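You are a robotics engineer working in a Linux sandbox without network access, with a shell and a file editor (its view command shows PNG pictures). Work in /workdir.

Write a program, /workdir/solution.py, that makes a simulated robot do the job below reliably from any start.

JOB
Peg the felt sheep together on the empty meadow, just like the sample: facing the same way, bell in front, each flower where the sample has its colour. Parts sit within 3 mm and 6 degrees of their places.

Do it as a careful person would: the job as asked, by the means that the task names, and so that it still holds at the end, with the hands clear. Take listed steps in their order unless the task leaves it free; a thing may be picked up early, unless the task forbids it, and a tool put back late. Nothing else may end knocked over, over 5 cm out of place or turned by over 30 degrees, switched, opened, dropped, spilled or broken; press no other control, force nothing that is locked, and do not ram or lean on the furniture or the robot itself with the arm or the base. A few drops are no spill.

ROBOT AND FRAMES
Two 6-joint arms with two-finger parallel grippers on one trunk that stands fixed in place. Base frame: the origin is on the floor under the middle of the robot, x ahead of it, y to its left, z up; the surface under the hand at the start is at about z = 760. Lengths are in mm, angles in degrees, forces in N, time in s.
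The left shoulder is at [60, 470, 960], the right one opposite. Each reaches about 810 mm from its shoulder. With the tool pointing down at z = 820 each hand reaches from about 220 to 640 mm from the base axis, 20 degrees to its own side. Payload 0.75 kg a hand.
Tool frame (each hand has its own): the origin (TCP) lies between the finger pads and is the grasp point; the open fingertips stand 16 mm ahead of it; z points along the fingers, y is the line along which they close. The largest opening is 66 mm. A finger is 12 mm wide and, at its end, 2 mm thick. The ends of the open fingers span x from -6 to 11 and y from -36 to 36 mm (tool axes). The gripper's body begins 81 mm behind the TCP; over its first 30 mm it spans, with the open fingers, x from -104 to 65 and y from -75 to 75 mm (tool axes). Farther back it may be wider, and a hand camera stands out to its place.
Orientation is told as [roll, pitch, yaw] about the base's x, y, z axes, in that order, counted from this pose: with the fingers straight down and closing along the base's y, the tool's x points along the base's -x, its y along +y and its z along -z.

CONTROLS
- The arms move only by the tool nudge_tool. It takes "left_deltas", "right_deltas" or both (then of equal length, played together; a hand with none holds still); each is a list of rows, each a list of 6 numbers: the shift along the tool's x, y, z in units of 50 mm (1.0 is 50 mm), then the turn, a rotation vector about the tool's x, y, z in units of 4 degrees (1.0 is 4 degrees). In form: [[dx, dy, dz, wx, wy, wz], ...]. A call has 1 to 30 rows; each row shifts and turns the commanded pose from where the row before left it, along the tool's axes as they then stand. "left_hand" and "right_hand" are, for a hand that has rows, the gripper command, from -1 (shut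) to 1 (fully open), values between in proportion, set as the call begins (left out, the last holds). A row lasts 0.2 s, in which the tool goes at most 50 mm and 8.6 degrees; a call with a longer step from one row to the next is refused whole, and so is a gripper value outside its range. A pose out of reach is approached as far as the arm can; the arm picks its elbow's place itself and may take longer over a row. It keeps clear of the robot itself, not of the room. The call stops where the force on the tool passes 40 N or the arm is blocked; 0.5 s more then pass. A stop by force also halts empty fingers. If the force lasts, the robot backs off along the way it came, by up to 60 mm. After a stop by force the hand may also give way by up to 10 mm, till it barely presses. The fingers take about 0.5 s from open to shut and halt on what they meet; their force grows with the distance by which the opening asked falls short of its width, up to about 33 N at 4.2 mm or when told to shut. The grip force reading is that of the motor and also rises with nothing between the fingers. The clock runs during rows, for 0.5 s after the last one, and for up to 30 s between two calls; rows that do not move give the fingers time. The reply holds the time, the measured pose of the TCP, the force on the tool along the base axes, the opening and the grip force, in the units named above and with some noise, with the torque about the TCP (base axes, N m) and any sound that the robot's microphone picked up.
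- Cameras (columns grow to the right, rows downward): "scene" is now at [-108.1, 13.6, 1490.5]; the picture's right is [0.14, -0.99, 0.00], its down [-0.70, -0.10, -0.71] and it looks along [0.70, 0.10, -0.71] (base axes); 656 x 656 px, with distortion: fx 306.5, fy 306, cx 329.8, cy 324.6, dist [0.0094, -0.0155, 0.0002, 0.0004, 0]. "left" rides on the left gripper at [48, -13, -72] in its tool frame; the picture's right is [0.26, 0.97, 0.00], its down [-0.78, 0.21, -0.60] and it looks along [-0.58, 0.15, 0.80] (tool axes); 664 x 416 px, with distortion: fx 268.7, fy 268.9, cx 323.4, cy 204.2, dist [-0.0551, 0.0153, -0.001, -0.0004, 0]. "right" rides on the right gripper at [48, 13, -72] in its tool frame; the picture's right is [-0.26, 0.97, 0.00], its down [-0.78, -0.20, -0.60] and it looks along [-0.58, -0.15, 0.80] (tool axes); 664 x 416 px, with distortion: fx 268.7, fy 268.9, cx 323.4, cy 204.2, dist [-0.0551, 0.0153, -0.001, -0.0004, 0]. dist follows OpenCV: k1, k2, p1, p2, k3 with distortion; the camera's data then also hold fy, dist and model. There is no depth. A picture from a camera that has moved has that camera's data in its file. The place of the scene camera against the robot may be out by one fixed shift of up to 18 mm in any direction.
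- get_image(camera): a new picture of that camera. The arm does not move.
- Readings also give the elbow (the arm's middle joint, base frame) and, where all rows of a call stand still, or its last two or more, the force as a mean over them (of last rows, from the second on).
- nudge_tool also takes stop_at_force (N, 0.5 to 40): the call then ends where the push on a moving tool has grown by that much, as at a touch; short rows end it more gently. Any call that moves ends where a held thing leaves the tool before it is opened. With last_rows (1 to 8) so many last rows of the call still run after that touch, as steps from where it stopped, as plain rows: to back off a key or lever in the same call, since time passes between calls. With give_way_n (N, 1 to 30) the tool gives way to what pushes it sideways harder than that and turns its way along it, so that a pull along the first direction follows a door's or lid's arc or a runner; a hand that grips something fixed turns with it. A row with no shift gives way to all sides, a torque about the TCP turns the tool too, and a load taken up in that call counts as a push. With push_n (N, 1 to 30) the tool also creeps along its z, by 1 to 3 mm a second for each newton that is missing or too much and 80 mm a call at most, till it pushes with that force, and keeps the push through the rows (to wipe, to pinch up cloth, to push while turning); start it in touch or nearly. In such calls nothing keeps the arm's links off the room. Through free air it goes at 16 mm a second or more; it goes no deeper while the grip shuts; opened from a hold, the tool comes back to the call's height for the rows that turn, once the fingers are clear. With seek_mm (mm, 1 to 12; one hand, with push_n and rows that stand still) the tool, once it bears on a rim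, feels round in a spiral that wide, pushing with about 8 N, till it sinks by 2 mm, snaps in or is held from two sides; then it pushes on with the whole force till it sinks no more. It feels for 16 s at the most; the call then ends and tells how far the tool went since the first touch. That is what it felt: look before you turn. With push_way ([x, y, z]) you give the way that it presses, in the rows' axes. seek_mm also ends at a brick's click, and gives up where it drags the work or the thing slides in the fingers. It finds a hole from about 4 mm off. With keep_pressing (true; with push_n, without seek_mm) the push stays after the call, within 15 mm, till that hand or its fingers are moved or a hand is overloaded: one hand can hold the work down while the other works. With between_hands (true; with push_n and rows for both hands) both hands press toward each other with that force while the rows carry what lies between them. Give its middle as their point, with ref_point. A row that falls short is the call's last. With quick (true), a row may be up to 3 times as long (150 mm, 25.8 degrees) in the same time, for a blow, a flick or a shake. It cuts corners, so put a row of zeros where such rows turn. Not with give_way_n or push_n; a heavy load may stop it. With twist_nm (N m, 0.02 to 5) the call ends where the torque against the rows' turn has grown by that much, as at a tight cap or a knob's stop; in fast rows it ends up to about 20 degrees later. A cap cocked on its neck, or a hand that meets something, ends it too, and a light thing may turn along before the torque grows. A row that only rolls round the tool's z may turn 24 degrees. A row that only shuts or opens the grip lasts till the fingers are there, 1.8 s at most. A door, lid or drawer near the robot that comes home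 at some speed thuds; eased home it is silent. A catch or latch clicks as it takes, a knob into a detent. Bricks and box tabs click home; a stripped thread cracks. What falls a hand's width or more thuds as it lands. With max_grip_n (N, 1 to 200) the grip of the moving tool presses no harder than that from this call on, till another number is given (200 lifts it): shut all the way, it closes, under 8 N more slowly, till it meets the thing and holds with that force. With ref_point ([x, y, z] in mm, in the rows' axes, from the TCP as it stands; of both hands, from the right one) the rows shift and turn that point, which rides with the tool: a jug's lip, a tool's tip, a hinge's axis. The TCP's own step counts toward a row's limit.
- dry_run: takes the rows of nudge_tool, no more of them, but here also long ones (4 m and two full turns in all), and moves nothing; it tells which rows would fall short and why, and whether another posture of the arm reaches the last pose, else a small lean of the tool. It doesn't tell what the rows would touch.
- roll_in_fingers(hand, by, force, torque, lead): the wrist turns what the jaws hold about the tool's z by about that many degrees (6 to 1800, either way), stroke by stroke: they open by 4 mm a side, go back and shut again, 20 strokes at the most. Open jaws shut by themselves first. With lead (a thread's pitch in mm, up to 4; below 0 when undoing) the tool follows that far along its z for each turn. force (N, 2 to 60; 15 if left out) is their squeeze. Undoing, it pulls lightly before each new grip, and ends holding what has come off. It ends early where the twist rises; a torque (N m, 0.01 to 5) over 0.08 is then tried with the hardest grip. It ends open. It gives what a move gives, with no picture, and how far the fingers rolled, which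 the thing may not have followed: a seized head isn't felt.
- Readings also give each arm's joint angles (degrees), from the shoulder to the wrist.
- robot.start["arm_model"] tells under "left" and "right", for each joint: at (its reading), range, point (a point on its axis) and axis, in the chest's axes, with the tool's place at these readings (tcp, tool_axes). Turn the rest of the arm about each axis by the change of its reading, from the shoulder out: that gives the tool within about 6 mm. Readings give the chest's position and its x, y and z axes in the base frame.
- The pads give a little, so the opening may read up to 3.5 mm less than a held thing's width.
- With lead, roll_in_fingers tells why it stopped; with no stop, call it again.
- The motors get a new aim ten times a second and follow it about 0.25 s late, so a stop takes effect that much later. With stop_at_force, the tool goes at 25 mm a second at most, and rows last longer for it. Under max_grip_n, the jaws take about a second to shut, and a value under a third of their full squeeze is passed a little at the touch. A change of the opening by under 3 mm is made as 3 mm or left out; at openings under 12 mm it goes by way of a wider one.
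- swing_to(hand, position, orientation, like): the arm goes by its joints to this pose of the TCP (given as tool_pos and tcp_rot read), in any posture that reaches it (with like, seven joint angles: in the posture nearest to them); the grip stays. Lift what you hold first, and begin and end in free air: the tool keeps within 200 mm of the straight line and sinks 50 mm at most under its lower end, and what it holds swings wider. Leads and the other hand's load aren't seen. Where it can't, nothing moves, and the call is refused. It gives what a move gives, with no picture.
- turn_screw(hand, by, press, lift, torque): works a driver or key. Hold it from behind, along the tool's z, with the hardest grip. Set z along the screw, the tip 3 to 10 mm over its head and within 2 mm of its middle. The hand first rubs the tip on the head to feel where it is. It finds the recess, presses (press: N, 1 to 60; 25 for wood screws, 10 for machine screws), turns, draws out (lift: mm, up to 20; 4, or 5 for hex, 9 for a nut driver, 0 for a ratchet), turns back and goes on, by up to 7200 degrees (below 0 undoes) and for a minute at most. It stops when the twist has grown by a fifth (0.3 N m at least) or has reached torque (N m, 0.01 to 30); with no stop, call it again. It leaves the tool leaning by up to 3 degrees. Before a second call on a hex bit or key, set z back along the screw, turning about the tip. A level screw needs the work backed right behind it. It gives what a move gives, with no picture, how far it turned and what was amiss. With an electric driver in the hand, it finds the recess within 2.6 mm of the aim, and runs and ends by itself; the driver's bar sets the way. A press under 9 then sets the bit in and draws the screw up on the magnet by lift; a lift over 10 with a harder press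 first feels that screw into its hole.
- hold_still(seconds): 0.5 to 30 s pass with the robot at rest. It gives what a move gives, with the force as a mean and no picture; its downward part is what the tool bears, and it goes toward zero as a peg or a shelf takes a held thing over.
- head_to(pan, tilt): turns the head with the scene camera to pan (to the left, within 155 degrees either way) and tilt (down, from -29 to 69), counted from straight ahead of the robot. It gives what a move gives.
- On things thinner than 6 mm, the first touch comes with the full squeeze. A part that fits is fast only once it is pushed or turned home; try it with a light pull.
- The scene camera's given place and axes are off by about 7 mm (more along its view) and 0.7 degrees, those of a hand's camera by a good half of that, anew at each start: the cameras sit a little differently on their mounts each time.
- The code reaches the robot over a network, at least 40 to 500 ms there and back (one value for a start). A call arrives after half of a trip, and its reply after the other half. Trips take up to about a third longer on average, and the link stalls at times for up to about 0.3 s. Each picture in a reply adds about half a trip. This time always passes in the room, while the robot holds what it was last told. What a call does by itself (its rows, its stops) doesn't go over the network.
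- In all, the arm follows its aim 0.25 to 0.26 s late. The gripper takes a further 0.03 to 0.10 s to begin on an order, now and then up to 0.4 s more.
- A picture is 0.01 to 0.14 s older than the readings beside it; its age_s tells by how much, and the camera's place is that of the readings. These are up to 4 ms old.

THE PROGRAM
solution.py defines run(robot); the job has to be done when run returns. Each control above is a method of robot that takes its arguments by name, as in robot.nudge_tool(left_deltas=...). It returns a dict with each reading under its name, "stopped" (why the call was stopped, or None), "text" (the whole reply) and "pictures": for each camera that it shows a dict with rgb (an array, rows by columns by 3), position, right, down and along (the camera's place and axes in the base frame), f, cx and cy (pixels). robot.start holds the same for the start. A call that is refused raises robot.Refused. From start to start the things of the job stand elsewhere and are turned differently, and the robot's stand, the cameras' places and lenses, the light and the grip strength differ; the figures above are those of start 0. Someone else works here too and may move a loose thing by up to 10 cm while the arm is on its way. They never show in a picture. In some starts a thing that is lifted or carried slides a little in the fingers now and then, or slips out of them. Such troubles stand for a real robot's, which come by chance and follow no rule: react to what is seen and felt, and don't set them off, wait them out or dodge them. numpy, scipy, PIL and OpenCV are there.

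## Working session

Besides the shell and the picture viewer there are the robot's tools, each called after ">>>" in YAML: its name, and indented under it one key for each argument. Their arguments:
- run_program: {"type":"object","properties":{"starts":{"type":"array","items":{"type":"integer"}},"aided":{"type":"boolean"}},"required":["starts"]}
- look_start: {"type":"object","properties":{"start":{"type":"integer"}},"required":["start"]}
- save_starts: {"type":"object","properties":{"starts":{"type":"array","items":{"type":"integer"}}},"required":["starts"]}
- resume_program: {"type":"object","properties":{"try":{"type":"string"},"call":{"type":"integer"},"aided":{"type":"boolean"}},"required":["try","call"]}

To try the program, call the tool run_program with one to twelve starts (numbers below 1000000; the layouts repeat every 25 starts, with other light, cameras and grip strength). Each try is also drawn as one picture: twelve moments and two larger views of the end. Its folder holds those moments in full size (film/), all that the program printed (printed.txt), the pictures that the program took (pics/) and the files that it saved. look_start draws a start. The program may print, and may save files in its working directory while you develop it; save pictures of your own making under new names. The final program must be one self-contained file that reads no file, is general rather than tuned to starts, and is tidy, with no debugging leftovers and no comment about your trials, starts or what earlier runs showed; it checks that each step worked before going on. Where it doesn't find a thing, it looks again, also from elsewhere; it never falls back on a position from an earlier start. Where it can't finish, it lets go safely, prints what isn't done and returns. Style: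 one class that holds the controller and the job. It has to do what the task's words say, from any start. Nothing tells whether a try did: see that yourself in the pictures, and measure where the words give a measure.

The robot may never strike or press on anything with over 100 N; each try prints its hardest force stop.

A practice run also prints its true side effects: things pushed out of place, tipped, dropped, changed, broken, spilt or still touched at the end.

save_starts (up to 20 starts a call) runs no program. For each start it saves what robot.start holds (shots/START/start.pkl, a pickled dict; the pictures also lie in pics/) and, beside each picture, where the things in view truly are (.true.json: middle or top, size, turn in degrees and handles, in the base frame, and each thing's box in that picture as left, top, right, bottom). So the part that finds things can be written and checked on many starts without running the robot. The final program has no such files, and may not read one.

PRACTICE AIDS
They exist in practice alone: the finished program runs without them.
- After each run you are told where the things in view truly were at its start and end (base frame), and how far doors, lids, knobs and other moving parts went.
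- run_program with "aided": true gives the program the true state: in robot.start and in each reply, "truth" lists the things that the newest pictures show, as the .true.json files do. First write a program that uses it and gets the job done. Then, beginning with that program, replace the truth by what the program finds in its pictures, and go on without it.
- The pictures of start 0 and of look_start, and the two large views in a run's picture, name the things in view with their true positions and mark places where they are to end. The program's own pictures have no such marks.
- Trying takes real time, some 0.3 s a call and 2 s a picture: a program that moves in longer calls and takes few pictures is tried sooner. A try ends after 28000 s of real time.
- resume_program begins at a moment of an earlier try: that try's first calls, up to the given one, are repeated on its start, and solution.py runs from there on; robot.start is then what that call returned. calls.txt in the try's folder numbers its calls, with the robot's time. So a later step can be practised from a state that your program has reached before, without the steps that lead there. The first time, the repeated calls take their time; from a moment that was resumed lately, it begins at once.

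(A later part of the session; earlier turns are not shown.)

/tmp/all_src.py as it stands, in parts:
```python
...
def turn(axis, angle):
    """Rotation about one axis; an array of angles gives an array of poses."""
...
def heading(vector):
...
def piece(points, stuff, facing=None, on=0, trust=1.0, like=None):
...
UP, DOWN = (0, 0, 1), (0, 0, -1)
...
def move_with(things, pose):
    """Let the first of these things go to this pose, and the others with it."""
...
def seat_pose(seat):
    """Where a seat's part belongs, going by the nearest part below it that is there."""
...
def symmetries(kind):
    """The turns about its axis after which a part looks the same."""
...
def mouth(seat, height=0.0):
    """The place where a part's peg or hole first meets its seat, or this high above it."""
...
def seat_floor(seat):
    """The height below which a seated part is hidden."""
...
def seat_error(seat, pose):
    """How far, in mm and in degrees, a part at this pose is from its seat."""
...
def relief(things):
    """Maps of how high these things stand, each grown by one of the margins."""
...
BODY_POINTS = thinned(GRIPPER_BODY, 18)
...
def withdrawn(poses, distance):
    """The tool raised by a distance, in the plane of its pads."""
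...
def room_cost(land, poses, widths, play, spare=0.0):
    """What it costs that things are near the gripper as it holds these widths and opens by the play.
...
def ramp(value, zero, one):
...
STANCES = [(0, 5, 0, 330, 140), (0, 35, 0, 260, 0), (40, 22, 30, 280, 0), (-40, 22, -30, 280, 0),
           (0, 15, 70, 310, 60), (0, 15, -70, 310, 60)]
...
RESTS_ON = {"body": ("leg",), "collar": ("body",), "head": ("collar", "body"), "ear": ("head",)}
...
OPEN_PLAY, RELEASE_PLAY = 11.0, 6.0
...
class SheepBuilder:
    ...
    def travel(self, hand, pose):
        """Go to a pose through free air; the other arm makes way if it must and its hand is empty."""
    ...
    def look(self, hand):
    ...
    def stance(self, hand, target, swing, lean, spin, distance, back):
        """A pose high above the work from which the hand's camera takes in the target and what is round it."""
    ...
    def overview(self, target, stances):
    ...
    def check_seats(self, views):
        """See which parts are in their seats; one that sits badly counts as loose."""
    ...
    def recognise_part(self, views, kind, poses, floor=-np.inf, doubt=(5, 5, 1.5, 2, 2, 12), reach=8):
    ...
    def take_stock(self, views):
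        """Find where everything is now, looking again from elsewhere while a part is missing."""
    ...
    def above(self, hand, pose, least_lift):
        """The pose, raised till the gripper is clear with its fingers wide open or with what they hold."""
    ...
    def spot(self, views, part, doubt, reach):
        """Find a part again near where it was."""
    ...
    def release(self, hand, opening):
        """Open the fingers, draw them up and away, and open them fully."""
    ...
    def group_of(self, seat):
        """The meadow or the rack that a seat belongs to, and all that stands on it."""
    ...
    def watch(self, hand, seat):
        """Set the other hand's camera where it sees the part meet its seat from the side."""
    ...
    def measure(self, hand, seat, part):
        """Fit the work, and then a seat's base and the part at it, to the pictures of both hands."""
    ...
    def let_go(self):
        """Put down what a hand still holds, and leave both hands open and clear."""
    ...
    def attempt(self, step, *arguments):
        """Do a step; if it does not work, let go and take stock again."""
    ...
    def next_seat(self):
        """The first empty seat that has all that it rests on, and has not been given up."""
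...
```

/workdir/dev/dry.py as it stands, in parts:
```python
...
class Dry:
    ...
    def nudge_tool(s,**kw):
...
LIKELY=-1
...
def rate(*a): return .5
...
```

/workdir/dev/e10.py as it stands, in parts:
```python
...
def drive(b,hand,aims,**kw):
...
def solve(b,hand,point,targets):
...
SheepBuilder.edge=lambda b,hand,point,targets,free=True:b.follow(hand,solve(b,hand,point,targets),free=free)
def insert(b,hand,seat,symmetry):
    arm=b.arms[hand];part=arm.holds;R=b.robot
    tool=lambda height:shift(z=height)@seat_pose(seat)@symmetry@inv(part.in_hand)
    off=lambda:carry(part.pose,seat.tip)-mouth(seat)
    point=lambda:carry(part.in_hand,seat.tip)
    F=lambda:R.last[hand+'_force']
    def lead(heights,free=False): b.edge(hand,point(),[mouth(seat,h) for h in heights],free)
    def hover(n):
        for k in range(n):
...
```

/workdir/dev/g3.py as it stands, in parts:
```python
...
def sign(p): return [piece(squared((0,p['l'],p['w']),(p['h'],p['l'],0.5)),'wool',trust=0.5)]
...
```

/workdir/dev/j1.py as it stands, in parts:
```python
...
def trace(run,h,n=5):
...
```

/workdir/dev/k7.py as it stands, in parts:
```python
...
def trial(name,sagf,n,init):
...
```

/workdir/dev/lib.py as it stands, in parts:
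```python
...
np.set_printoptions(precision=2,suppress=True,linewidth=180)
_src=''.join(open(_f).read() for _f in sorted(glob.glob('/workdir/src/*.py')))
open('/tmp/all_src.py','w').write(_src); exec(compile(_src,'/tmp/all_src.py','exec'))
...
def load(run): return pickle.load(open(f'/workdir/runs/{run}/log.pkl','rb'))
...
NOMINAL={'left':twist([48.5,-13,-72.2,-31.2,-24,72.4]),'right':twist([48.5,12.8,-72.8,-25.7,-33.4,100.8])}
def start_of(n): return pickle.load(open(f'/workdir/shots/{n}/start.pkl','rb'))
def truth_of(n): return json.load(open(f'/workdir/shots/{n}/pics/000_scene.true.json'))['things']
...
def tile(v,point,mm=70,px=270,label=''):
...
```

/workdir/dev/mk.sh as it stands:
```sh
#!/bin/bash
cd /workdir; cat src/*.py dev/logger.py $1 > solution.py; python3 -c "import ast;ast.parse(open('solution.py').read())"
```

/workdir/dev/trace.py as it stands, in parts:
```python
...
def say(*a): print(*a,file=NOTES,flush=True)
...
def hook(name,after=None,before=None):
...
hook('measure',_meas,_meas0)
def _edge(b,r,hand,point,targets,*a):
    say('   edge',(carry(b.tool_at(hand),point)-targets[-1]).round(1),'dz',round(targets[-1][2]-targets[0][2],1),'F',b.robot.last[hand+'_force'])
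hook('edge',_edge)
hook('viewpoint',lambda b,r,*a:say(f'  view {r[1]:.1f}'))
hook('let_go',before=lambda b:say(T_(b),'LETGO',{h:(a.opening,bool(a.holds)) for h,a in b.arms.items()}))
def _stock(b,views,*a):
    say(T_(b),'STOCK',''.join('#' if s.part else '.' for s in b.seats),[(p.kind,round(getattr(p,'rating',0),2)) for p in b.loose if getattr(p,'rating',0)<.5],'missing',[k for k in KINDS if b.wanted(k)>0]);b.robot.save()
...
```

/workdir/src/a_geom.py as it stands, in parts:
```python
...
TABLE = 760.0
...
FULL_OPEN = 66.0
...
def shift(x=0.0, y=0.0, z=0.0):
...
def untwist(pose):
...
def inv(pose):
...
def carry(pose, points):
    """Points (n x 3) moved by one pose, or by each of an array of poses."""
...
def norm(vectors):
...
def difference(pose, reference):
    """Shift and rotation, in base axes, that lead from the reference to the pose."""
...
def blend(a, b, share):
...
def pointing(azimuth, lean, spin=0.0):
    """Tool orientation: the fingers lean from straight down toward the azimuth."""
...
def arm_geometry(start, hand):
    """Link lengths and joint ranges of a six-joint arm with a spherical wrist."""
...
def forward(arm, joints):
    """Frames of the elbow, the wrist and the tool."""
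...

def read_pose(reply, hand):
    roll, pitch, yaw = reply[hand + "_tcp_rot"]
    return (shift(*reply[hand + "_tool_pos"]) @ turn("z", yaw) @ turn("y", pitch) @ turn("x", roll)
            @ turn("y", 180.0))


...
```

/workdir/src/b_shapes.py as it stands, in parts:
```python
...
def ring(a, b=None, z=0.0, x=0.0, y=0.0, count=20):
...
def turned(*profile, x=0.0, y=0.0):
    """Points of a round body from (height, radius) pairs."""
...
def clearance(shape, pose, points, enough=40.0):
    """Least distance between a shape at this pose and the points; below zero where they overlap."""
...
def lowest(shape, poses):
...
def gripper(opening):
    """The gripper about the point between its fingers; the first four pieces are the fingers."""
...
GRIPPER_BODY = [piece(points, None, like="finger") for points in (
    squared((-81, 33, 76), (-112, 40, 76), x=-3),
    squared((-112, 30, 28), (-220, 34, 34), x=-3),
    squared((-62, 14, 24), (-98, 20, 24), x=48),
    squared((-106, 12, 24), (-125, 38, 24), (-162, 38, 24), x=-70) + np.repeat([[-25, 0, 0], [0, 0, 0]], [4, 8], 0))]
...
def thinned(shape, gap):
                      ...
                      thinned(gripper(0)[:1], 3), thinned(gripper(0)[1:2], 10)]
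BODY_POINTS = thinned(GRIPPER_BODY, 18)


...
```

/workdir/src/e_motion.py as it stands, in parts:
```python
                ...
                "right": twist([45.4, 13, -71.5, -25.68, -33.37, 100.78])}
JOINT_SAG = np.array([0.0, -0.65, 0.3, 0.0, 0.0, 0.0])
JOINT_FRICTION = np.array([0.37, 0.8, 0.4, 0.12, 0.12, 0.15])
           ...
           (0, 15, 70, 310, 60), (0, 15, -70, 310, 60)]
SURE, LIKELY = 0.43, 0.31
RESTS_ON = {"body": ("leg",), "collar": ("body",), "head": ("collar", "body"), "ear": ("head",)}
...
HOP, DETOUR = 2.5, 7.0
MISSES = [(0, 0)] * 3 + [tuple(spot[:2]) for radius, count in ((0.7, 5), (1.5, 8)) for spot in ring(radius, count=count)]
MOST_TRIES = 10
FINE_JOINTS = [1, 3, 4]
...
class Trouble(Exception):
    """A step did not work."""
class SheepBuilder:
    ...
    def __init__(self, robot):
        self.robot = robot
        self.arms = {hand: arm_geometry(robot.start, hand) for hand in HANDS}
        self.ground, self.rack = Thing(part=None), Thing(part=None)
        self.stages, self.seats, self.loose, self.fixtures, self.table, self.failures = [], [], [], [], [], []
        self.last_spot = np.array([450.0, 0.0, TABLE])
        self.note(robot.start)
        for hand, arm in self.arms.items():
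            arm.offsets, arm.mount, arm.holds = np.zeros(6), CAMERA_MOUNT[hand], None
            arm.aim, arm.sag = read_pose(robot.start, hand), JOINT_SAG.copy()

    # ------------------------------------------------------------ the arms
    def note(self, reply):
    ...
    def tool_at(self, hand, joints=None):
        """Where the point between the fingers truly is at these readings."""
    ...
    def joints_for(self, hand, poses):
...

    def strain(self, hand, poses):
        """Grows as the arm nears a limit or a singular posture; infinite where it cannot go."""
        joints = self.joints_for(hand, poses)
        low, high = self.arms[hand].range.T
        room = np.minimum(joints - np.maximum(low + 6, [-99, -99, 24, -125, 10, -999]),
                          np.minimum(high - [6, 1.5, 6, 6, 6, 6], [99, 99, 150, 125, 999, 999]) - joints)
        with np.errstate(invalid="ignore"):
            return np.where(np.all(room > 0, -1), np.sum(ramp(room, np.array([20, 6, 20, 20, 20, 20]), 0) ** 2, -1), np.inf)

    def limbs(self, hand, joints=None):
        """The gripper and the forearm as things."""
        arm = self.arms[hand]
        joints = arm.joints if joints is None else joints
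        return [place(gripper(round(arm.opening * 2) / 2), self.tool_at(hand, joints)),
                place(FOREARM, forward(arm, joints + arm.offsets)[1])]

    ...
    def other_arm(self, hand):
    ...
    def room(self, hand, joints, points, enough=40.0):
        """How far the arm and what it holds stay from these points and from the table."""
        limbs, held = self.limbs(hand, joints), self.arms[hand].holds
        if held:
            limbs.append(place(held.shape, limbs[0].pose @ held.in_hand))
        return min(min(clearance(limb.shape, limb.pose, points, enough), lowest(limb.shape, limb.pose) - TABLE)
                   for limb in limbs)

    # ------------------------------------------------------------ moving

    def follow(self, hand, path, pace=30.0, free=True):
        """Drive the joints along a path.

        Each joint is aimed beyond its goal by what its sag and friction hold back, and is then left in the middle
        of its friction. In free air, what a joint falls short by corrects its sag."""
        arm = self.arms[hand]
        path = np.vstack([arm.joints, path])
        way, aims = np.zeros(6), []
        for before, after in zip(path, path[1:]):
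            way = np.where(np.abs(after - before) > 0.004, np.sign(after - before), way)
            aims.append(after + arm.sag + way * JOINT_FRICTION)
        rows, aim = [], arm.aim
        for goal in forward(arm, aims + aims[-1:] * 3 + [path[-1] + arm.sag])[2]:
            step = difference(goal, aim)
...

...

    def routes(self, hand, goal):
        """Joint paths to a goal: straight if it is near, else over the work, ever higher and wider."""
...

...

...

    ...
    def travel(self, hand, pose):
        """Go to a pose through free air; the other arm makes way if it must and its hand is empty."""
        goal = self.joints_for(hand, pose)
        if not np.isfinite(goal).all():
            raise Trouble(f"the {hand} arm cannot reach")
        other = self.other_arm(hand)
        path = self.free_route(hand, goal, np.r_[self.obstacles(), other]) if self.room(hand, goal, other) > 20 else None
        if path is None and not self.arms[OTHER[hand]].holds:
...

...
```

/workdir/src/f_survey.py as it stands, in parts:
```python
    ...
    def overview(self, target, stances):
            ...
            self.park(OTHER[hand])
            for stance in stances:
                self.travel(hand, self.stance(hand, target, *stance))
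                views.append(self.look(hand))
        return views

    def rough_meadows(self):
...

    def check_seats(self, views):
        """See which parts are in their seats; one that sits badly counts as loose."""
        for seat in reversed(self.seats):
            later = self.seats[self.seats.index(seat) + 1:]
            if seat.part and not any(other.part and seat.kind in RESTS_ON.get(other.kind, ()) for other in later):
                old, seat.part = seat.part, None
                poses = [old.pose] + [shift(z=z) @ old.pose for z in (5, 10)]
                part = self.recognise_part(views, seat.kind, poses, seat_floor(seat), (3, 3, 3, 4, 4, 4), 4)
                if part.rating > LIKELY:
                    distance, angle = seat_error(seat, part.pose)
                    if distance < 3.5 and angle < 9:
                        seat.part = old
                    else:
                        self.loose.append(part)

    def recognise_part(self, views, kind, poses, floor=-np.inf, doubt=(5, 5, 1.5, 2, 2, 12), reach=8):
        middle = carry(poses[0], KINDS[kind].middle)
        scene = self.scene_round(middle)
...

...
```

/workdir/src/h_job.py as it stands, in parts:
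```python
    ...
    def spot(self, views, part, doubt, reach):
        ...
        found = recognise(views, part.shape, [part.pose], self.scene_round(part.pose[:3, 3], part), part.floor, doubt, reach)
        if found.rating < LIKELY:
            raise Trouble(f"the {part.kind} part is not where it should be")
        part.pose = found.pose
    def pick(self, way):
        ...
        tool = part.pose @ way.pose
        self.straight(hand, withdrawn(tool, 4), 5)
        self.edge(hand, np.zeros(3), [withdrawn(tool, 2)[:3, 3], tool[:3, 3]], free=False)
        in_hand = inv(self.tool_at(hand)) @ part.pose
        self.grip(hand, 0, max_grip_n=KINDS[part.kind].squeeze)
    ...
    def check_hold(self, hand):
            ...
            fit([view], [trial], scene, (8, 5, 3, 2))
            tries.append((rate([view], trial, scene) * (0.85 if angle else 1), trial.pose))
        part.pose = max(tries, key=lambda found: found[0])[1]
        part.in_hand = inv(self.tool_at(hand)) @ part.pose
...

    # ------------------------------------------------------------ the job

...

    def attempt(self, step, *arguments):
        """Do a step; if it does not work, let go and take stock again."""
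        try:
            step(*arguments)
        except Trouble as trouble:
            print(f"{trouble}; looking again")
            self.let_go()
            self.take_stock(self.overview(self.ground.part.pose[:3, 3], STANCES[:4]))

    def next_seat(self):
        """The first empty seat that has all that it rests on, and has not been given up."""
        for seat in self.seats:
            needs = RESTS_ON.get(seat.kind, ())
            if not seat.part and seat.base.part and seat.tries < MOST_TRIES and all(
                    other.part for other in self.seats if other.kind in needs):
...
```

```bash
cd /workdir; python3 - <<'E'
import re,pickle,numpy as np
print(np.abs([pickle.load(open(f'shots/{n}/start.pkl','rb'))[h+'_tcp_rot'] for n in range(30) for h in ('left','right')]).max(0))
def sub(f,a,b):
    s=open(f).read();assert s.count(a)==1,(f,a,s.count(a));open(f,'w').write(s.replace(a,b))
f='src/e_motion.py'
sub(f,"JOINT_SAG = np.array([0.0, -0.65, 0.3, 0.0, 0.0, 0.0])","JOINT_SAG = np.array([0.0, -0.8, -0.45, 0.0, 0.0, 0.0])")
sub(f,"""MISSES = [(0, 0)] * 3 + [tuple(spot[:2]) for radius, count in ((0.7, 5), (1.5, 8)) for spot in ring(radius, count=count)]
""","""RUBS = [(2.5, 4.0), (2.5, 4.0), (2.0, 6.0), (3.5, 4.5), (2.5, 7.0), (4.0, 5.5), (1.5, 5.0), (3.0, 6.0)]
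SUNK = -2.2
""")
sub(f,"""            arm.aim, arm.sag = read_pose(robot.start, hand), JOINT_SAG.copy()
""","""            arm.sag = JOINT_SAG.copy()
            arm.aim = shift(*forward(arm, arm.joints + arm.sag)[2][:3, 3]) @ pointing(0, 0)
""")
s=open(f).read()
a=s.index("    def strain(");b=s.index("    def limbs(")
s=s[:a]+'''    def strain(self, hand, poses, slack=0.0):
        """Grows as the arm nears a limit, a singular posture or the robot's base; infinite where it cannot go."""
        joints = self.joints_for(hand, poses)
        low, high = self.arms[hand].range.T
        room = np.minimum(joints - np.maximum(low + 6, [-99, -99, 24, -125, 10, -999]),
                          np.minimum(high - [6, 1.5, 6, 6, 6, 6], [99, 99, 150, 125, 999, 999]) - joints)
        room = np.concatenate([room, base_gap(poses)[..., None]], -1)
        with np.errstate(invalid="ignore"):
            return np.where(np.all(room > -slack * np.array([1, 0.2, 1, 1, 1, 1, 1]), -1),
                            np.sum(ramp(room, np.array([20, 6, 20, 20, 20, 20, 15]), 0) ** 2, -1), np.inf)

'''+s[b:]
s=s.replace('''        return min(min(clearance(limb.shape, limb.pose, points, enough), lowest(limb.shape, limb.pose) - TABLE)
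                   for limb in limbs)
''','''        return min(base_gap(limbs[0].pose) + 20, *(
            min(clearance(limb.shape, limb.pose, points, enough), lowest(limb.shape, limb.pose) - TABLE) for limb in limbs))
''').replace("stay from these points and from the table.","stay from these points, the table and the robot's base.")
a=s.index("    def follow(");b=s.index("    def routes(")
s=s[:a]+'''    def drive(self, hand, aims, pace=30.0):
        """Aim the joints at one set of angles after another."""
        arm = self.arms[hand]
        rows, aim = [], arm.aim
        for goal in forward(arm, aims)[2]:
            step = difference(goal, aim)
            count = int(max(norm(step[:3]) / pace, norm(step[3:]) / 7.5)) + 1
            for pose in [blend(aim, goal, (k + 1) / count) for k in range(count)]:
                rows.append((untwist(inv(aim) @ pose) / [50, 50, 50, 4, 4, 4]).tolist())
                aim = pose
        for first in range(0, len(rows), 30):
            reply = self.robot.nudge_tool(**{hand + "_deltas": rows[first:first + 30]})
            self.note(reply)
            if reply["stopped"] or "out of reach" in reply["text"]:
                arm.sag = JOINT_SAG.copy()
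                arm.aim = forward(arm, arm.joints + arm.sag)[2]
                raise Trouble(f"the {hand} arm was stopped: {reply['stopped'] or 'out of reach'}")
        arm.aim = aim

    def follow(self, hand, path, pace=30.0, free=True):
        """Lead the joints along a path.

        Each joint is aimed beyond its goal by what its sag and friction hold back, and is then left in the middle
        of its friction. In free air, what a joint falls short by corrects its sag."""
        arm = self.arms[hand]
        path = np.vstack([arm.joints, path])
        aims = list(path[1:] + arm.sag + senses(path) * JOINT_FRICTION)
        self.drive(hand, aims + aims[-1:] * 3 + [path[-1] + arm.sag], pace)
        if free:
            gain = 0.6 if np.ptp(path, axis=0).max() > 3 else np.array([0.8, 0.5, 0.8, 0.3, 0.3, 0.3])
            arm.sag = np.clip(arm.sag + gain * np.clip(path[-1] - arm.joints, -0.8, 0.8), JOINT_SAG - 2, JOINT_SAG + 2)

    def straight(self, hand, goal, pace=6.0, free=True, within=np.inf):
        """Move the tool along a straight line at so many mm a row, again if it does not end within so many mm."""
        if not np.isfinite(self.strain(hand, goal, 4)):
            raise Trouble(f"the {hand} arm cannot reach")
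        for _ in range(3):
            start = self.tool_at(hand)
            step = difference(goal, start)
            count = int(max(norm(step[:3]), 3 * norm(step[3:])) / pace) + 1
            poses = np.array([blend(start, goal, (k + 1) / count) for k in range(count)])
            self.follow(hand, self.joints_for(hand, poses), free=free)
            if norm((self.tool_at(hand) - goal)[:3, 3]) < within:
                break

    def fine_path(self, hand, point, targets):
        """Lead a point of the tool through nearby targets by the shoulder and the wrist alone.

        The other joints stay stuck in their friction, so they add no error."""
        joints, path, steps = self.arms[hand].joints, [], np.eye(6)[FINE_JOINTS]
        for target in targets:
            for _ in range(2):
                here, *moved = carry(self.tool_at(hand, joints + np.r_[np.zeros((1, 6)), 0.01 * steps]), [point])[:, 0]
                joints = joints + np.linalg.solve((moved - here).T / 0.01, target - here) @ steps
            path.append(joints)
        if np.abs(path - self.arms[hand].joints).max() > 12:
            raise Trouble(f"the {hand} arm cannot make a fine move here")
        return np.array(path)

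    def edge(self, hand, point, targets, free=True):
        self.follow(hand, self.fine_path(hand, point, targets), free=free)

'''+s[b:]
s=s.replace('''        goal = self.joints_for(hand, pose)
        if not np.isfinite(goal).all():
            raise Trouble(f"the {hand} arm cannot reach")
        other = self.other_arm(hand)
''','''        if not np.isfinite(self.strain(hand, pose, 4)):
            raise Trouble(f"the {hand} arm cannot reach")
        goal, other = self.joints_for(hand, pose), self.other_arm(hand)
''')
open(f,'w').write(s)

sub('src/a_geom.py','''def read_pose(reply, hand):''','''def senses(path):
    """For each step of a path, the way in which each joint turns or has last turned."""
    ways = [np.zeros(6)]
    for step in np.diff(path, axis=0):
        ways.append(np.where(np.abs(step) > 0.004, np.sign(step), ways[-1]))
    return np.array(ways[1:])


def read_pose(reply, hand):''')
sub('src/b_shapes.py','''BODY_POINTS = thinned(GRIPPER_BODY, 18)
''','''BODY_POINTS, OUTER_POINTS = thinned(GRIPPER_BODY, 18), thinned(gripper(FULL_OPEN), 40)
BASE_EDGE, BASE_MARGIN = (150.0, 800.0), 42.0


def base_gap(poses):
    """How much farther the gripper is from the robot's base than the robot demands."""
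    near = poses[..., 0, 3] < 380
    gap = np.full(near.shape, 99.0)
    gap[near] = norm(np.maximum(carry(poses[near], OUTER_POINTS)[..., ::2] - BASE_EDGE, 0)).min(-1) - BASE_MARGIN
    return gap
''')
E
cat > /tmp/t.py <<'E'
exec(open('dev/lib.py').read())
X=[]
for row,n in enumerate((0,5)):
    D=pickle.load(open(f'runs/018_start{n}/dry.pkl','rb'));st=start_of(n)
    for h,q,t in D:
        arm=arm_geometry(st,h);e,w,P=forward(arm,q)
        bad='12 (' in t and 'body' in t
        if ('every row' in t or bad) and lowest(gripper(66.),P)>763: X.append((bad,base_gap(P)))
X=np.array(X);print(len(OUTER_POINTS),np.sort(X[X[:,0]>0,1])[-12:],np.sort(X[X[:,0]==0,1])[:30])
E
OMP_NUM_THREADS=1 python3 /tmp/t.py
```

```text
[1.1 1.  0.4]
84 [10.77 12.02 12.42 12.5  14.55 14.68 15.59 17.74 17.84 18.04 20.59 21.69] [-33.88 -22.01 -21.03 -13.6   -9.9   -8.72  -4.84  -3.93  -3.86  -3.82  -3.49  -3.24  -2.33  -1.85  -1.28  -1.15  -0.91   0.62   0.75   0.89   1.15   1.3    1.53   2.07   2.25
   2.37   2.52   2.52   2.83   2.99]
```

```bash
cd /workdir; cat >> /tmp/t.py <<'E'
X=[]
for row,n in enumerate((0,5)):
    D=pickle.load(open(f'runs/018_start{n}/dry.pkl','rb'));st=start_of(n)
    for h,q,t in D:
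        arm=arm_geometry(st,h);e,w,P=forward(arm,q)
        bad='12 (' in t and 'body' in t
        if ('every row' in t or bad) and lowest(gripper(66.),P)>763: X.append((bad,P))
B=np.array([x[0] for x in X]);P=np.array([x[1] for x in X])
V=np.concatenate([p.points for p in gripper(66.)]);pts=thinned(gripper(66.),12)
H=pts[ConvexHull(pts).vertices];HV=V[ConvexHull(V).vertices]
for name,pts in (('body',BODY_POINTS),('V',V),('H',H),('HV',HV),('V+40',np.r_[HV,OUTER_POINTS])):
    g=norm(np.maximum(carry(P,pts)[...,::2]-BASE_EDGE,0)).min(-1);print(name,len(pts),np.sort(g[B])[-5:],(g[~B]<g[B].max()).sum())
E
OMP_NUM_THREADS=1 python3 /tmp/t.py | tail -5
```

```text
body 274 [105.05 105.3  108.39 109.17 113.04] 234
V 76 [31.54 32.33 32.37 36.59 38.42] 42
H 67 [32.92 33.32 34.71 34.86 37.3 ] 26
HV 32 [32.33 32.37 35.3  38.42 41.35] 58
V+40 116 [32.33 32.37 35.3  38.42 41.35] 58
```

```bash
cd /workdir; cat > dev/ed.py <<'E'
def sub(f,a,b):
    s=open(f).read();assert s.count(a)==1,(f,a,s.count(a));open(f,'w').write(s.replace(a,b))
def between(f,a,b,new):
    s=open(f).read();assert s.count(a)==1,(f,a,s.count(a));i=s.index(a);j=s.index(b,i+1) if b else len(s);open(f,'w').write(s[:i]+new+s[j:])
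A,B,C,E,F,G,H=['/workdir/src/'+n+'.py' for n in 'a_geom b_shapes c_vision e_motion f_survey g_plan h_job'.split()]
E
python3 - <<'EOF'
exec(open('dev/ed.py').read())
sub(B,"BODY_POINTS, OUTER_POINTS = thinned(GRIPPER_BODY, 18), thinned(gripper(FULL_OPEN), 40)\n","BODY_POINTS = thinned(GRIPPER_BODY, 18)\nOUTER_POINTS = np.concatenate([piece.points for piece in gripper(FULL_OPEN)])\n")
sub(E,"SURE, LIKELY = 0.43, 0.31","SURE, LIKELY, FAINT = 0.43, 0.31, 0.2")
sub(H,"""        if found.rating < LIKELY:
            raise Trouble(f"the {part.kind} part is not where it should be")""","""        if found.rating < FAINT:
            raise Trouble(f"the {part.kind} part is not where it should be")""")
sub(H,"""        self.straight(hand, withdrawn(tool, 4), 5)
        self.edge(hand, np.zeros(3), [withdrawn(tool, 2)[:3, 3], tool[:3, 3]], free=False)
""","""        self.straight(hand, withdrawn(tool, 5), 5, within=3)
        self.edge(hand, np.zeros(3), [withdrawn(tool, 2)[:3, 3], tool[:3, 3]], free=False)
        for _ in range(2):
            miss = (self.tool_at(hand) - tool)[:3, 3]
            if norm(miss) > 1.5:
                self.edge(hand, np.zeros(3), [tool[:3, 3]], free=miss[2] < 4)
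""")
sub(H,"""            tries.append((rate([view], trial, scene) * (0.85 if angle else 1), trial.pose))
""","""            tries.append((rate([view], trial, scene) * (0.85 * (trial.count > 40) if angle else 1), trial.pose))
""")
between(H,"    def insert(","    # ------------------------------------------------------------ the job",'''    def tip_offset(self, hand, seat):
        """Where the held part's peg or hole is, from the mouth of its seat."""
        return carry(self.arms[hand].holds.pose, seat.tip) - mouth(seat)

    def rub(self, hand, seat, radius, depth):
        """Press the held part lightly on its seat's mouth and lead it round a spiral till it sinks in."""
        arm = self.arms[hand]
        tip = carry(arm.holds.in_hand, seat.tip)
        self.edge(hand, tip, [mouth(seat, 2)])
        rounds = np.tile(ring(radius, count=5), (3, 1)) * np.sqrt(np.linspace(0.1, 1, 15))[:, None]
        offsets = np.r_[np.outer([1, -1, -0.6 * depth, -depth], UP), rounds - [0, 0, depth], np.outer([depth] * 2, DOWN)]
        path = self.fine_path(hand, tip, mouth(seat) + offsets)
        ways = senses(np.vstack([arm.joints, path]))
        ways[:, 1] = 1
        for aims in np.split(path + arm.sag + ways * JOINT_FRICTION, [9, 14]):
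            self.drive(hand, aims)
            if self.tip_offset(hand, seat)[2] < SUNK:
                break
        self.drive(hand, [path[-1] + arm.sag])

    def insert(self, hand, seat, symmetry):
        """Bring the held part over a seat, rub it in, lower it and let go; gives how far from its place it then is."""
        part = self.arms[hand].holds

        def tool(height):
            return shift(z=height) @ seat_pose(seat) @ symmetry @ inv(part.in_hand)

        self.last_spot = mouth(seat)
        self.travel(hand, self.above(hand, tool(seat.depth), 25))
        self.straight(hand, tool(seat.depth + 9))
        self.watch(hand, seat)
        self.measure(hand, seat, part)
        for radius, depth in RUBS:
            cost, short = room_cost(relief(self.things), tool(0), part.width, RELEASE_PLAY, seat.depth - seat.peck + 1)
            if not np.isfinite(cost + self.strain(hand, tool(0), 4)):
                raise Trouble(f"the {part.kind} part sits badly in the fingers")
            self.straight(hand, tool(seat.depth + 4), 3, within=3)
            self.measure(hand, seat, part)
            self.rub(hand, seat, radius, depth)
            self.measure(hand, seat, part)
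            if self.tip_offset(hand, seat)[2] < SUNK:
                break
            self.straight(hand, shift(z=5) @ self.tool_at(hand), 3, free=False)
        else:
            raise Trouble(f"the {part.kind} part does not go in")
        heights = np.linspace(self.tip_offset(hand, seat)[2], (short or -1) - seat.depth, int(seat.depth / 2.5) + 1)
        self.edge(hand, carry(part.in_hand, seat.tip), [mouth(seat, height) for height in heights[1:]], free=False)
        self.release(hand, part.width + RELEASE_PLAY)
        part.on_seat, part.floor = symmetry, seat_floor(seat)
        part.pose = seat_pose(seat) @ symmetry
        self.measure(hand, seat, part)
        group = self.group_of(seat)
        move_with(group + [part] * (part not in group), shift(*group[0].pose[:2, 3], TABLE) @ turn("z", heading(group[0].pose[:2, 0])))

''')
between(H,"    def attempt(","    def next_seat(",'''    def attempt(self, step, *arguments):
        """Do a step; if it does not work, let go and take stock again."""
        for step in [functools.partial(step, *arguments)] + [self.recover] * 3:
            try:
                return step()
            except Trouble as trouble:
                print(f"{trouble}; looking again")
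        raise Trouble("the arms cannot go on")

    def recover(self):
        self.let_go()
        self.take_stock(self.overview(self.ground.part.pose[:3, 3], STANCES[:4]))

''')
sub(F,"""            for stance in stances:
                self.travel(hand, self.stance(hand, target, *stance))
                views.append(self.look(hand))
""","""            for stance in stances:
                with contextlib.suppress(Trouble):
                    self.travel(hand, self.stance(hand, target, *stance))
                    views.append(self.look(hand))
""")
between(F,"    def check_seats(","    def recognise_part(",'''    def check_seats(self, views):
        """See which of the seats that were worked on hold their part; one that sits badly counts as loose."""
        for seat in self.seats:
            covered = any(other.part and seat.kind in RESTS_ON.get(other.kind, ()) for other in self.seats)
            if seat.tries and seat.base.part and not covered:
                old, seat.part = seat.part, None
                poses = [old.pose] if old else list(seat_pose(seat) @ symmetries(seat.kind)[:4])
                poses += [shift(z=z) @ pose for z in (5, 10) for pose in poses]
                part = self.recognise_part(views, seat.kind, poses, seat_floor(seat), (3, 3, 3, 4, 4, 4), 4)
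                if part.rating > (FAINT if old else LIKELY):
                    distance, angle = seat_error(seat, part.pose)
                    if distance < 3.5 and angle < 9:
                        seat.part = old or part
                    elif part.rating > LIKELY:
                        self.loose.append(part)

''')
EOF
grep -n "hook('edge'" dev/trace.py; python3 - <<'EOF'
exec(open('/workdir/dev/ed.py').read())
sub('/workdir/dev/trace.py',"""def _edge(b,r,hand,point,targets,*a):
    say('   edge',(carry(b.tool_at(hand),point)-targets[-1]).round(1),'dz',round(targets[-1][2]-targets[0][2],1),'F',b.robot.last[hand+'_force'])
hook('edge',_edge)""","""def _edge(b,r,hand,point,targets,*a):
    say('   edge',(carry(b.tool_at(hand),point)-targets[-1]).round(1),'dz',round(targets[-1][2]-targets[0][2],1),'F',b.robot.last[hand+'_force'])
hook('edge',_edge)
def _rub0(b,*a): b.c0=len(b.robot.log)
hook('rub',lambda b,r,hand,seat,*a:say('   RUB',seat.kind,a,'calls',len(b.robot.log)-b.c0-2,b.tip_offset(hand,seat).round(1),'F',b.robot.last[hand+'_force'],'sag',b.arms[hand].sag.round(1)),_rub0)
hook('insert',lambda b,r,hand,seat,sym:say('  DONE',seat.kind,np.round(seat_error(seat,b.cur[1].pose),1),f'm {b.cur[1].match:.2f}'))""")
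EOF
bash dev/mk.sh dev/trace.py; OMP_NUM_THREADS=1 timeout 500 python3 dev/dry.py 5; grep -c . /tmp/dry/notes.txt; grep "TROUBLE\|Error\|DONE\|END" /tmp/dry/notes.txt | cut -c1-150 | head -30
```

```text
50:hook('edge',_edge)
calls 358 rows 3584 pics 169
267
  DONE orange [0. 0.] m 1.00
  DONE blue [0. 0.] m 1.00
  DONE pink [0. 0.] m 1.00
  DONE yellow [0. 0.] m 1.00
  DONE leg [0. 0.] m 1.00
  DONE leg [0. 0.] m 1.00
  DONE leg [0. 0.] m 1.00
  DONE leg [0. 0.] m 1.00
  DONE body [0. 0.] m 1.00
  DONE tuft [0. 0.] m 1.00
  DONE collar [0. 0.] m 1.00
  DONE head [0. 0.] m 1.00
  DONE ear [0. 0.] m 1.00
  DONE ear [0. 0.] m 1.00
  DONE tuft [0. 0.] m 1.00
END 895.800000000054 84.21504330635071
```

```bash
cd /workdir; python3 - <<'EOF'
exec(open('dev/ed.py').read())
sub(F,"""        for seat in self.seats:
            covered =""","""        for seat in sorted(self.seats, key=lambda seat: bool(seat.part)):
            covered =""")
sub('/workdir/dev/trace.py',"LIMIT=6","LIMIT=3")
EOF
bash dev/mk.sh dev/trace.py
```

```text
(no output)
```

>>> run_program:
  starts: [0,2,4,5,6,11]
  aided: true

```text
start 0: the program ran to its end; ended at 1441 s after 701 calls; force stops 0; side effects: none; picture: runs/019_start0/film.png
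truly, at the start (base frame, mm): green meadow base middle [534.0, -56.0, 770.0], turned 136.0 degrees; black sheep leg middle [460.0, 104.0, 792.0], turned -135.0 degrees; black sheep leg middle [489.0, 76.0, 792.0], turned -135.0 degrees; black sheep leg middle [433.0, 77.0, 792.0], turned -135.0 degrees; black sheep leg middle [462.0, 49.0, 792.0], turned -135.0 degrees; yellow felt flower middle [347.0, -9.0, 785.0], turned -135.0 degrees; pink felt flower middle [377.0, 21.0, 785.0], turned -135.0 degrees; blue felt flower middle [375.0, -37.0, 785.0], turned -135.0 degrees; orange felt flower middle [405.0, -8.0, 785.0], turned -135.0 degrees; woolly sheep body middle [606.0, 47.0, 796.0], turned 158.0 degrees; red bell collar middle [313.0, -58.0, 764.0], turned 144.0 degrees; black sheep head middle [416.0, -115.0, 777.0], turned 145.0 degrees; black sheep ear middle [525.0, 167.0, 764.0], turned -151.0 degrees; black sheep ear middle [590.0, 193.0, 764.0], turned -115.0 degrees; cream wool tuft middle [563.0, 128.0, 774.0], turned 61.0 degrees; cream wool tuft middle [498.0, -168.0, 774.0], turned -28.0 degrees
truly, at the end (base frame, mm): green meadow base middle [535.0, -52.0, 770.0], turned 137.0 degrees; blue felt flower middle [550.0, -15.0, 787.0], turned 138.0 degrees; orange felt flower middle [516.0, -1.0, 787.0], turned -104.0 degrees; woolly sheep body middle [519.0, -57.0, 846.0], turned 137.0 degrees; red bell collar middle [542.0, -79.0, 861.0], turned 137.0 degrees; black sheep head middle [547.0, -83.0, 883.0], turned 136.0 degrees; black sheep ear middle [553.0, -58.0, 895.0], turned -45.0 degrees; black sheep ear middle [521.0, -90.0, 895.0], turned 136.0 degrees; cream wool tuft middle [548.0, -84.0, 901.0], turned 88.0 degrees; cream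 wool tuft middle [494.0, -34.0, 856.0], turned -12.0 degrees; walnut peg block middle [432.0, 43.0, 767.0], turned -134.0 degrees; finished sample sheep middle [674.0, -261.0, 837.0], turned -125.0 degrees

start 2: the program ran to its end; ended at 1733 s after 727 calls; force stops 0; side effects: none; picture: runs/019_start2/film.png
truly, at the start (base frame, mm): green meadow base middle [577.0, -51.0, 770.0], turned -140.0 degrees; black sheep leg middle [460.0, 104.0, 792.0], turned -135.0 degrees; black sheep leg middle [489.0, 76.0, 792.0], turned -135.0 degrees; black sheep leg middle [433.0, 77.0, 792.0], turned -135.0 degrees; black sheep leg middle [462.0, 49.0, 792.0], turned -135.0 degrees; yellow felt flower middle [347.0, -9.0, 785.0], turned -135.0 degrees; pink felt flower middle [377.0, 21.0, 785.0], turned -135.0 degrees; blue felt flower middle [375.0, -37.0, 785.0], turned -135.0 degrees; orange felt flower middle [405.0, -8.0, 785.0], turned -135.0 degrees; woolly sheep body middle [542.0, -238.0, 796.0], turned -6.0 degrees; red bell collar middle [468.0, -143.0, 764.0], turned -104.0 degrees; black sheep head middle [416.0, -102.0, 777.0], turned -131.0 degrees; black sheep ear middle [355.0, -94.0, 764.0], turned 136.0 degrees; black sheep ear middle [298.0, -39.0, 764.0], turned 4.0 degrees; cream wool tuft middle [402.0, 112.0, 774.0], turned -159.0 degrees; cream wool tuft middle [557.0, 69.0, 774.0], turned 34.0 degrees
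truly, at the end (base frame, mm): green meadow base middle [579.0, -47.0, 770.0], turned -138.0 degrees; black sheep leg middle [562.0, -68.0, 794.0], turned 144.0 degrees; black sheep leg middle [576.0, -84.0, 794.0], turned 176.0 degrees; black sheep leg middle [604.0, -58.0, 794.0], turned -138.0 degrees; black sheep leg middle [590.0, -42.0, 794.0], turned -152.0 degrees; yellow felt flower middle [611.0, -2.0, 787.0], turned -76.0 degrees; pink felt flower middle [573.0, -5.0, 787.0], turned 164.0 degrees; blue felt flower middle [543.0, -29.0, 787.0], turned 163.0 degrees; orange felt flower middle [527.0, -62.0, 787.0], turned 162.0 degrees; woolly sheep body middle [583.0, -64.0, 846.0], turned -138.0 degrees; red bell collar middle [606.0, -42.0, 861.0], turned -137.0 degrees; black sheep head middle [611.0, -38.0, 883.0], turned -139.0 degrees; black sheep ear middle [706.0, -104.0, 770.0], turned -67.0 degrees; black sheep ear middle [616.0, -64.0, 896.0], turned -138.0 degrees; cream wool tuft middle [558.0, -86.0, 856.0], turned -165.0 degrees; cream wool tuft middle [557.0, 69.0, 774.0], turned 34.0 degrees

start 4: the program ran to its end; ended at 776 s after 309 calls; force stops 0; side effects: none; picture: runs/019_start4/film.png
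truly, at the start (base frame, mm): green meadow base middle [553.0, -30.0, 770.0], turned -131.0 degrees; black sheep leg middle [460.0, 104.0, 792.0], turned -135.0 degrees; black sheep leg middle [489.0, 76.0, 792.0], turned -135.0 degrees; black sheep leg middle [433.0, 77.0, 792.0], turned -135.0 degrees; black sheep leg middle [462.0, 49.0, 792.0], turned -135.0 degrees; yellow felt flower middle [347.0, -9.0, 785.0], turned -135.0 degrees; pink felt flower middle [377.0, 21.0, 785.0], turned -135.0 degrees; blue felt flower middle [375.0, -37.0, 785.0], turned -135.0 degrees; orange felt flower middle [405.0, -8.0, 785.0], turned -135.0 degrees; woolly sheep body middle [516.0, -191.0, 796.0], turned -137.0 degrees; red bell collar middle [444.0, -137.0, 764.0], turned 119.0 degrees; black sheep head middle [355.0, -109.0, 777.0], turned -159.0 degrees; black sheep ear middle [519.0, 190.0, 764.0], turned -86.0 degrees; black sheep ear middle [601.0, 86.0, 764.0], turned 17.0 degrees; cream wool tuft middle [530.0, 82.0, 774.0], turned -80.0 degrees; cream wool tuft middle [593.0, 178.0, 774.0], turned 88.0 degrees
truly, at the end (base frame, mm): green meadow base middle [552.0, -30.0, 770.0], turned -131.0 degrees; black sheep leg middle [460.0, 104.0, 792.0], turned -135.0 degrees; black sheep leg middle [489.0, 76.0, 792.0], turned -135.0 degrees; black sheep leg middle [433.0, 77.0, 792.0], turned -135.0 degrees; black sheep leg middle [462.0, 49.0, 792.0], turned -135.0 degrees; yellow felt flower middle [578.0, 19.0, 787.0], turned -135.0 degrees; pink felt flower middle [578.0, -37.0, 801.0], turned -171.0 degrees; blue felt flower middle [375.0, -37.0, 785.0], turned -135.0 degrees; orange felt flower middle [405.0, -7.0, 785.0], turned -135.0 degrees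; woolly sheep body middle [516.0, -191.0, 796.0], turned -137.0 degrees; red bell collar middle [444.0, -137.0, 764.0], turned 119.0 degrees; black sheep head middle [355.0, -109.0, 777.0], turned -159.0 degrees; black sheep ear middle [519.0, 190.0, 764.0], turned -86.0 degrees; black sheep ear middle [601.0, 86.0, 764.0], turned 17.0 degrees; cream wool tuft middle [530.0, 82.0, 774.0], turned -80.0 degrees; cream wool tuft middle [593.0, 178.0, 774.0], turned 88.0 degrees

start 5: the program ran to its end; ended at 1454 s after 674 calls; force stops 0; side effects: none; picture: runs/019_start5/film.png
truly, at the start (base frame, mm): green meadow base middle [412.0, -42.0, 770.0], turned -92.0 degrees; black sheep leg middle [267.0, 3.0, 792.0], turned -92.0 degrees; black sheep leg middle [307.0, 2.0, 792.0], turned -92.0 degrees; black sheep leg middle [266.0, -35.0, 792.0], turned -92.0 degrees; black sheep leg middle [305.0, -36.0, 792.0], turned -92.0 degrees; yellow felt flower middle [262.0, -157.0, 785.0], turned -92.0 degrees; pink felt flower middle [263.0, -115.0, 785.0], turned -92.0 degrees; blue felt flower middle [302.0, -158.0, 785.0], turned -92.0 degrees; orange felt flower middle [303.0, -116.0, 785.0], turned -92.0 degrees; woolly sheep body middle [494.0, -195.0, 796.0], turned -86.0 degrees; red bell collar middle [387.0, -197.0, 764.0], turned 32.0 degrees; black sheep head middle [284.0, -226.0, 777.0], turned 142.0 degrees; black sheep ear middle [444.0, 101.0, 764.0], turned -64.0 degrees; black sheep ear middle [322.0, 159.0, 764.0], turned 24.0 degrees; cream wool tuft middle [410.0, 144.0, 774.0], turned 94.0 degrees; cream wool tuft middle [287.0, 89.0, 774.0], turned -75.0 degrees
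truly, at the end (base frame, mm): green meadow base middle [417.0, -38.0, 770.0], turned -92.0 degrees; black sheep leg middle [441.0, -66.0, 794.0], turned 134.0 degrees; black sheep leg middle [443.0, -27.0, 794.0], turned 39.0 degrees; black sheep leg middle [419.0, -65.0, 794.0], turned 43.0 degrees; yellow felt flower middle [407.0, 17.0, 787.0], turned -93.0 degrees; pink felt flower middle [383.0, -12.0, 787.0], turned 141.0 degrees; blue felt flower middle [379.0, -50.0, 787.0], turned 147.0 degrees; orange felt flower middle [390.0, -85.0, 787.0], turned 32.0 degrees; woolly sheep body middle [494.0, -195.0, 796.0], turned -86.0 degrees; red bell collar middle [387.0, -197.0, 764.0], turned 32.0 degrees; black sheep head middle [284.0, -226.0, 777.0], turned 142.0 degrees; black sheep ear middle [444.0, 101.0, 764.0], turned -64.0 degrees; black sheep ear middle [322.0, 159.0, 764.0], turned 24.0 degrees; cream wool tuft middle [410.0, 144.0, 774.0], turned 94.0 degrees; cream wool tuft middle [287.0, 89.0, 774.0], turned -75.0 degrees; sample sign middle [541.0, -53.0, 778.0], turned -88.0 degrees

start 6: the program ran to its end; ended at 1596 s after 693 calls; force stops 0; side effects: none; picture: runs/019_start6/film.png
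truly, at the start (base frame, mm): green meadow base middle [586.0, -19.0, 770.0], turned -142.0 degrees; black sheep leg middle [460.0, 104.0, 792.0], turned -135.0 degrees; black sheep leg middle [489.0, 76.0, 792.0], turned -135.0 degrees; black sheep leg middle [433.0, 77.0, 792.0], turned -135.0 degrees; black sheep leg middle [462.0, 49.0, 792.0], turned -135.0 degrees; yellow felt flower middle [347.0, -9.0, 785.0], turned -135.0 degrees; pink felt flower middle [377.0, 21.0, 785.0], turned -135.0 degrees; blue felt flower middle [375.0, -37.0, 785.0], turned -135.0 degrees; orange felt flower middle [405.0, -8.0, 785.0], turned -135.0 degrees; woolly sheep body middle [528.0, -202.0, 796.0], turned -144.0 degrees; red bell collar middle [500.0, -106.0, 764.0], turned 19.0 degrees; black sheep head middle [359.0, -112.0, 777.0], turned -81.0 degrees; black sheep ear middle [429.0, 138.0, 764.0], turned -77.0 degrees; black sheep ear middle [631.0, 117.0, 764.0], turned -127.0 degrees; cream wool tuft middle [666.0, 56.0, 774.0], turned -171.0 degrees; cream wool tuft middle [632.0, 184.0, 774.0], turned 158.0 degrees
truly, at the end (base frame, mm): green meadow base middle [584.0, -23.0, 770.0], turned -142.0 degrees; yellow felt flower middle [620.0, 21.0, 787.0], turned -145.0 degrees; pink felt flower middle [581.0, 19.0, 788.0], turned -142.0 degrees; blue felt flower middle [550.0, -1.0, 787.0], turned 159.0 degrees; orange felt flower middle [531.0, -32.0, 787.0], turned 159.0 degrees; woolly sheep body middle [586.0, -39.0, 846.0], turned -141.0 degrees; red bell collar middle [611.0, -19.0, 861.0], turned -140.0 degrees; black sheep head middle [616.0, -14.0, 883.0], turned -142.0 degrees; black sheep ear middle [619.0, -40.0, 895.0], turned -140.0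 degrees; black sheep ear middle [518.0, -185.0, 764.0], turned 9.0 degrees; cream wool tuft middle [666.0, 56.0, 774.0], turned -171.0 degrees; cream wool tuft middle [561.0, -60.0, 856.0], turned 85.0 degrees; sample sign middle [665.0, -107.0, 778.0], turned -135.0 degrees; finished sample sheep middle [673.0, -268.0, 837.0], turned -161.0 degrees; walnut peg block middle [435.0, 48.0, 767.0], turned -134.0 degrees; notions drawer middle [622.0, 57.0, 664.0], slid to 0.0 (shut 0.0, open 300.0)
truly, parts that move: notions drawer slides from 0 (shut) to 300 (open) mm: 0 at the start, 0 to 0 on the way, 0 at the end

start 11: the program ran to its end; ended at 1090 s after 489 calls; force stops 0; side effects: none; picture: runs/019_start11/film.png
truly, at the start (base frame, mm): green meadow base middle [607.0, 26.0, 770.0], turned -47.0 degrees; black sheep leg middle [438.0, 104.0, 792.0], turned -139.0 degrees; black sheep leg middle [464.0, 74.0, 792.0], turned -139.0 degrees; black sheep leg middle [409.0, 79.0, 792.0], turned -139.0 degrees; black sheep leg middle [436.0, 49.0, 792.0], turned -139.0 degrees; yellow felt flower middle [317.0, -1.0, 785.0], turned -139.0 degrees; pink felt flower middle [349.0, 26.0, 785.0], turned -139.0 degrees; blue felt flower middle [344.0, -32.0, 785.0], turned -139.0 degrees; orange felt flower middle [375.0, -4.0, 785.0], turned -139.0 degrees; woolly sheep body middle [522.0, -212.0, 796.0], turned -100.0 degrees; red bell collar middle [470.0, -38.0, 764.0], turned 141.0 degrees; black sheep head middle [358.0, -123.0, 777.0], turned 134.0 degrees; black sheep ear middle [600.0, -90.0, 764.0], turned -116.0 degrees; black sheep ear middle [679.0, 168.0, 764.0], turned -99.0 degrees; cream wool tuft middle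 [588.0, -155.0, 774.0], turned -127.0 degrees; cream wool tuft middle [438.0, -158.0, 774.0], turned 179.0 degrees
truly, at the end (base frame, mm): green meadow base middle [604.0, 21.0, 770.0], turned -52.0 degrees; black sheep leg middle [623.0, 1.0, 794.0], turned -136.0 degrees; black sheep leg middle [599.0, 32.0, 794.0], turned -151.0 degrees; black sheep leg middle [640.0, 14.0, 794.0], turned 173.0 degrees; black sheep leg middle [616.0, 46.0, 794.0], turned -36.0 degrees; yellow felt flower middle [561.0, 55.0, 787.0], turned -60.0 degrees; pink felt flower middle [562.0, 19.0, 788.0], turned -50.0 degrees; blue felt flower middle [583.0, -14.0, 787.0], turned 137.0 degrees; orange felt flower middle [614.0, -33.0, 787.0], turned 128.0 degrees; woolly sheep body middle [626.0, 18.0, 858.0], turned -51.0 degrees; red bell collar middle [470.0, -38.0, 764.0], turned 141.0 degrees; black sheep head middle [358.0, -123.0, 777.0], turned 134.0 degrees; black sheep ear middle [600.0, -90.0, 764.0], turned -116.0 degrees; black sheep ear middle [679.0, 168.0, 764.0], turned -99.0 degrees; cream wool tuft middle [588.0, -155.0, 774.0], turned -127.0 degrees; cream wool tuft middle [438.0, -158.0, 774.0], turned 179.0 degrees
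```

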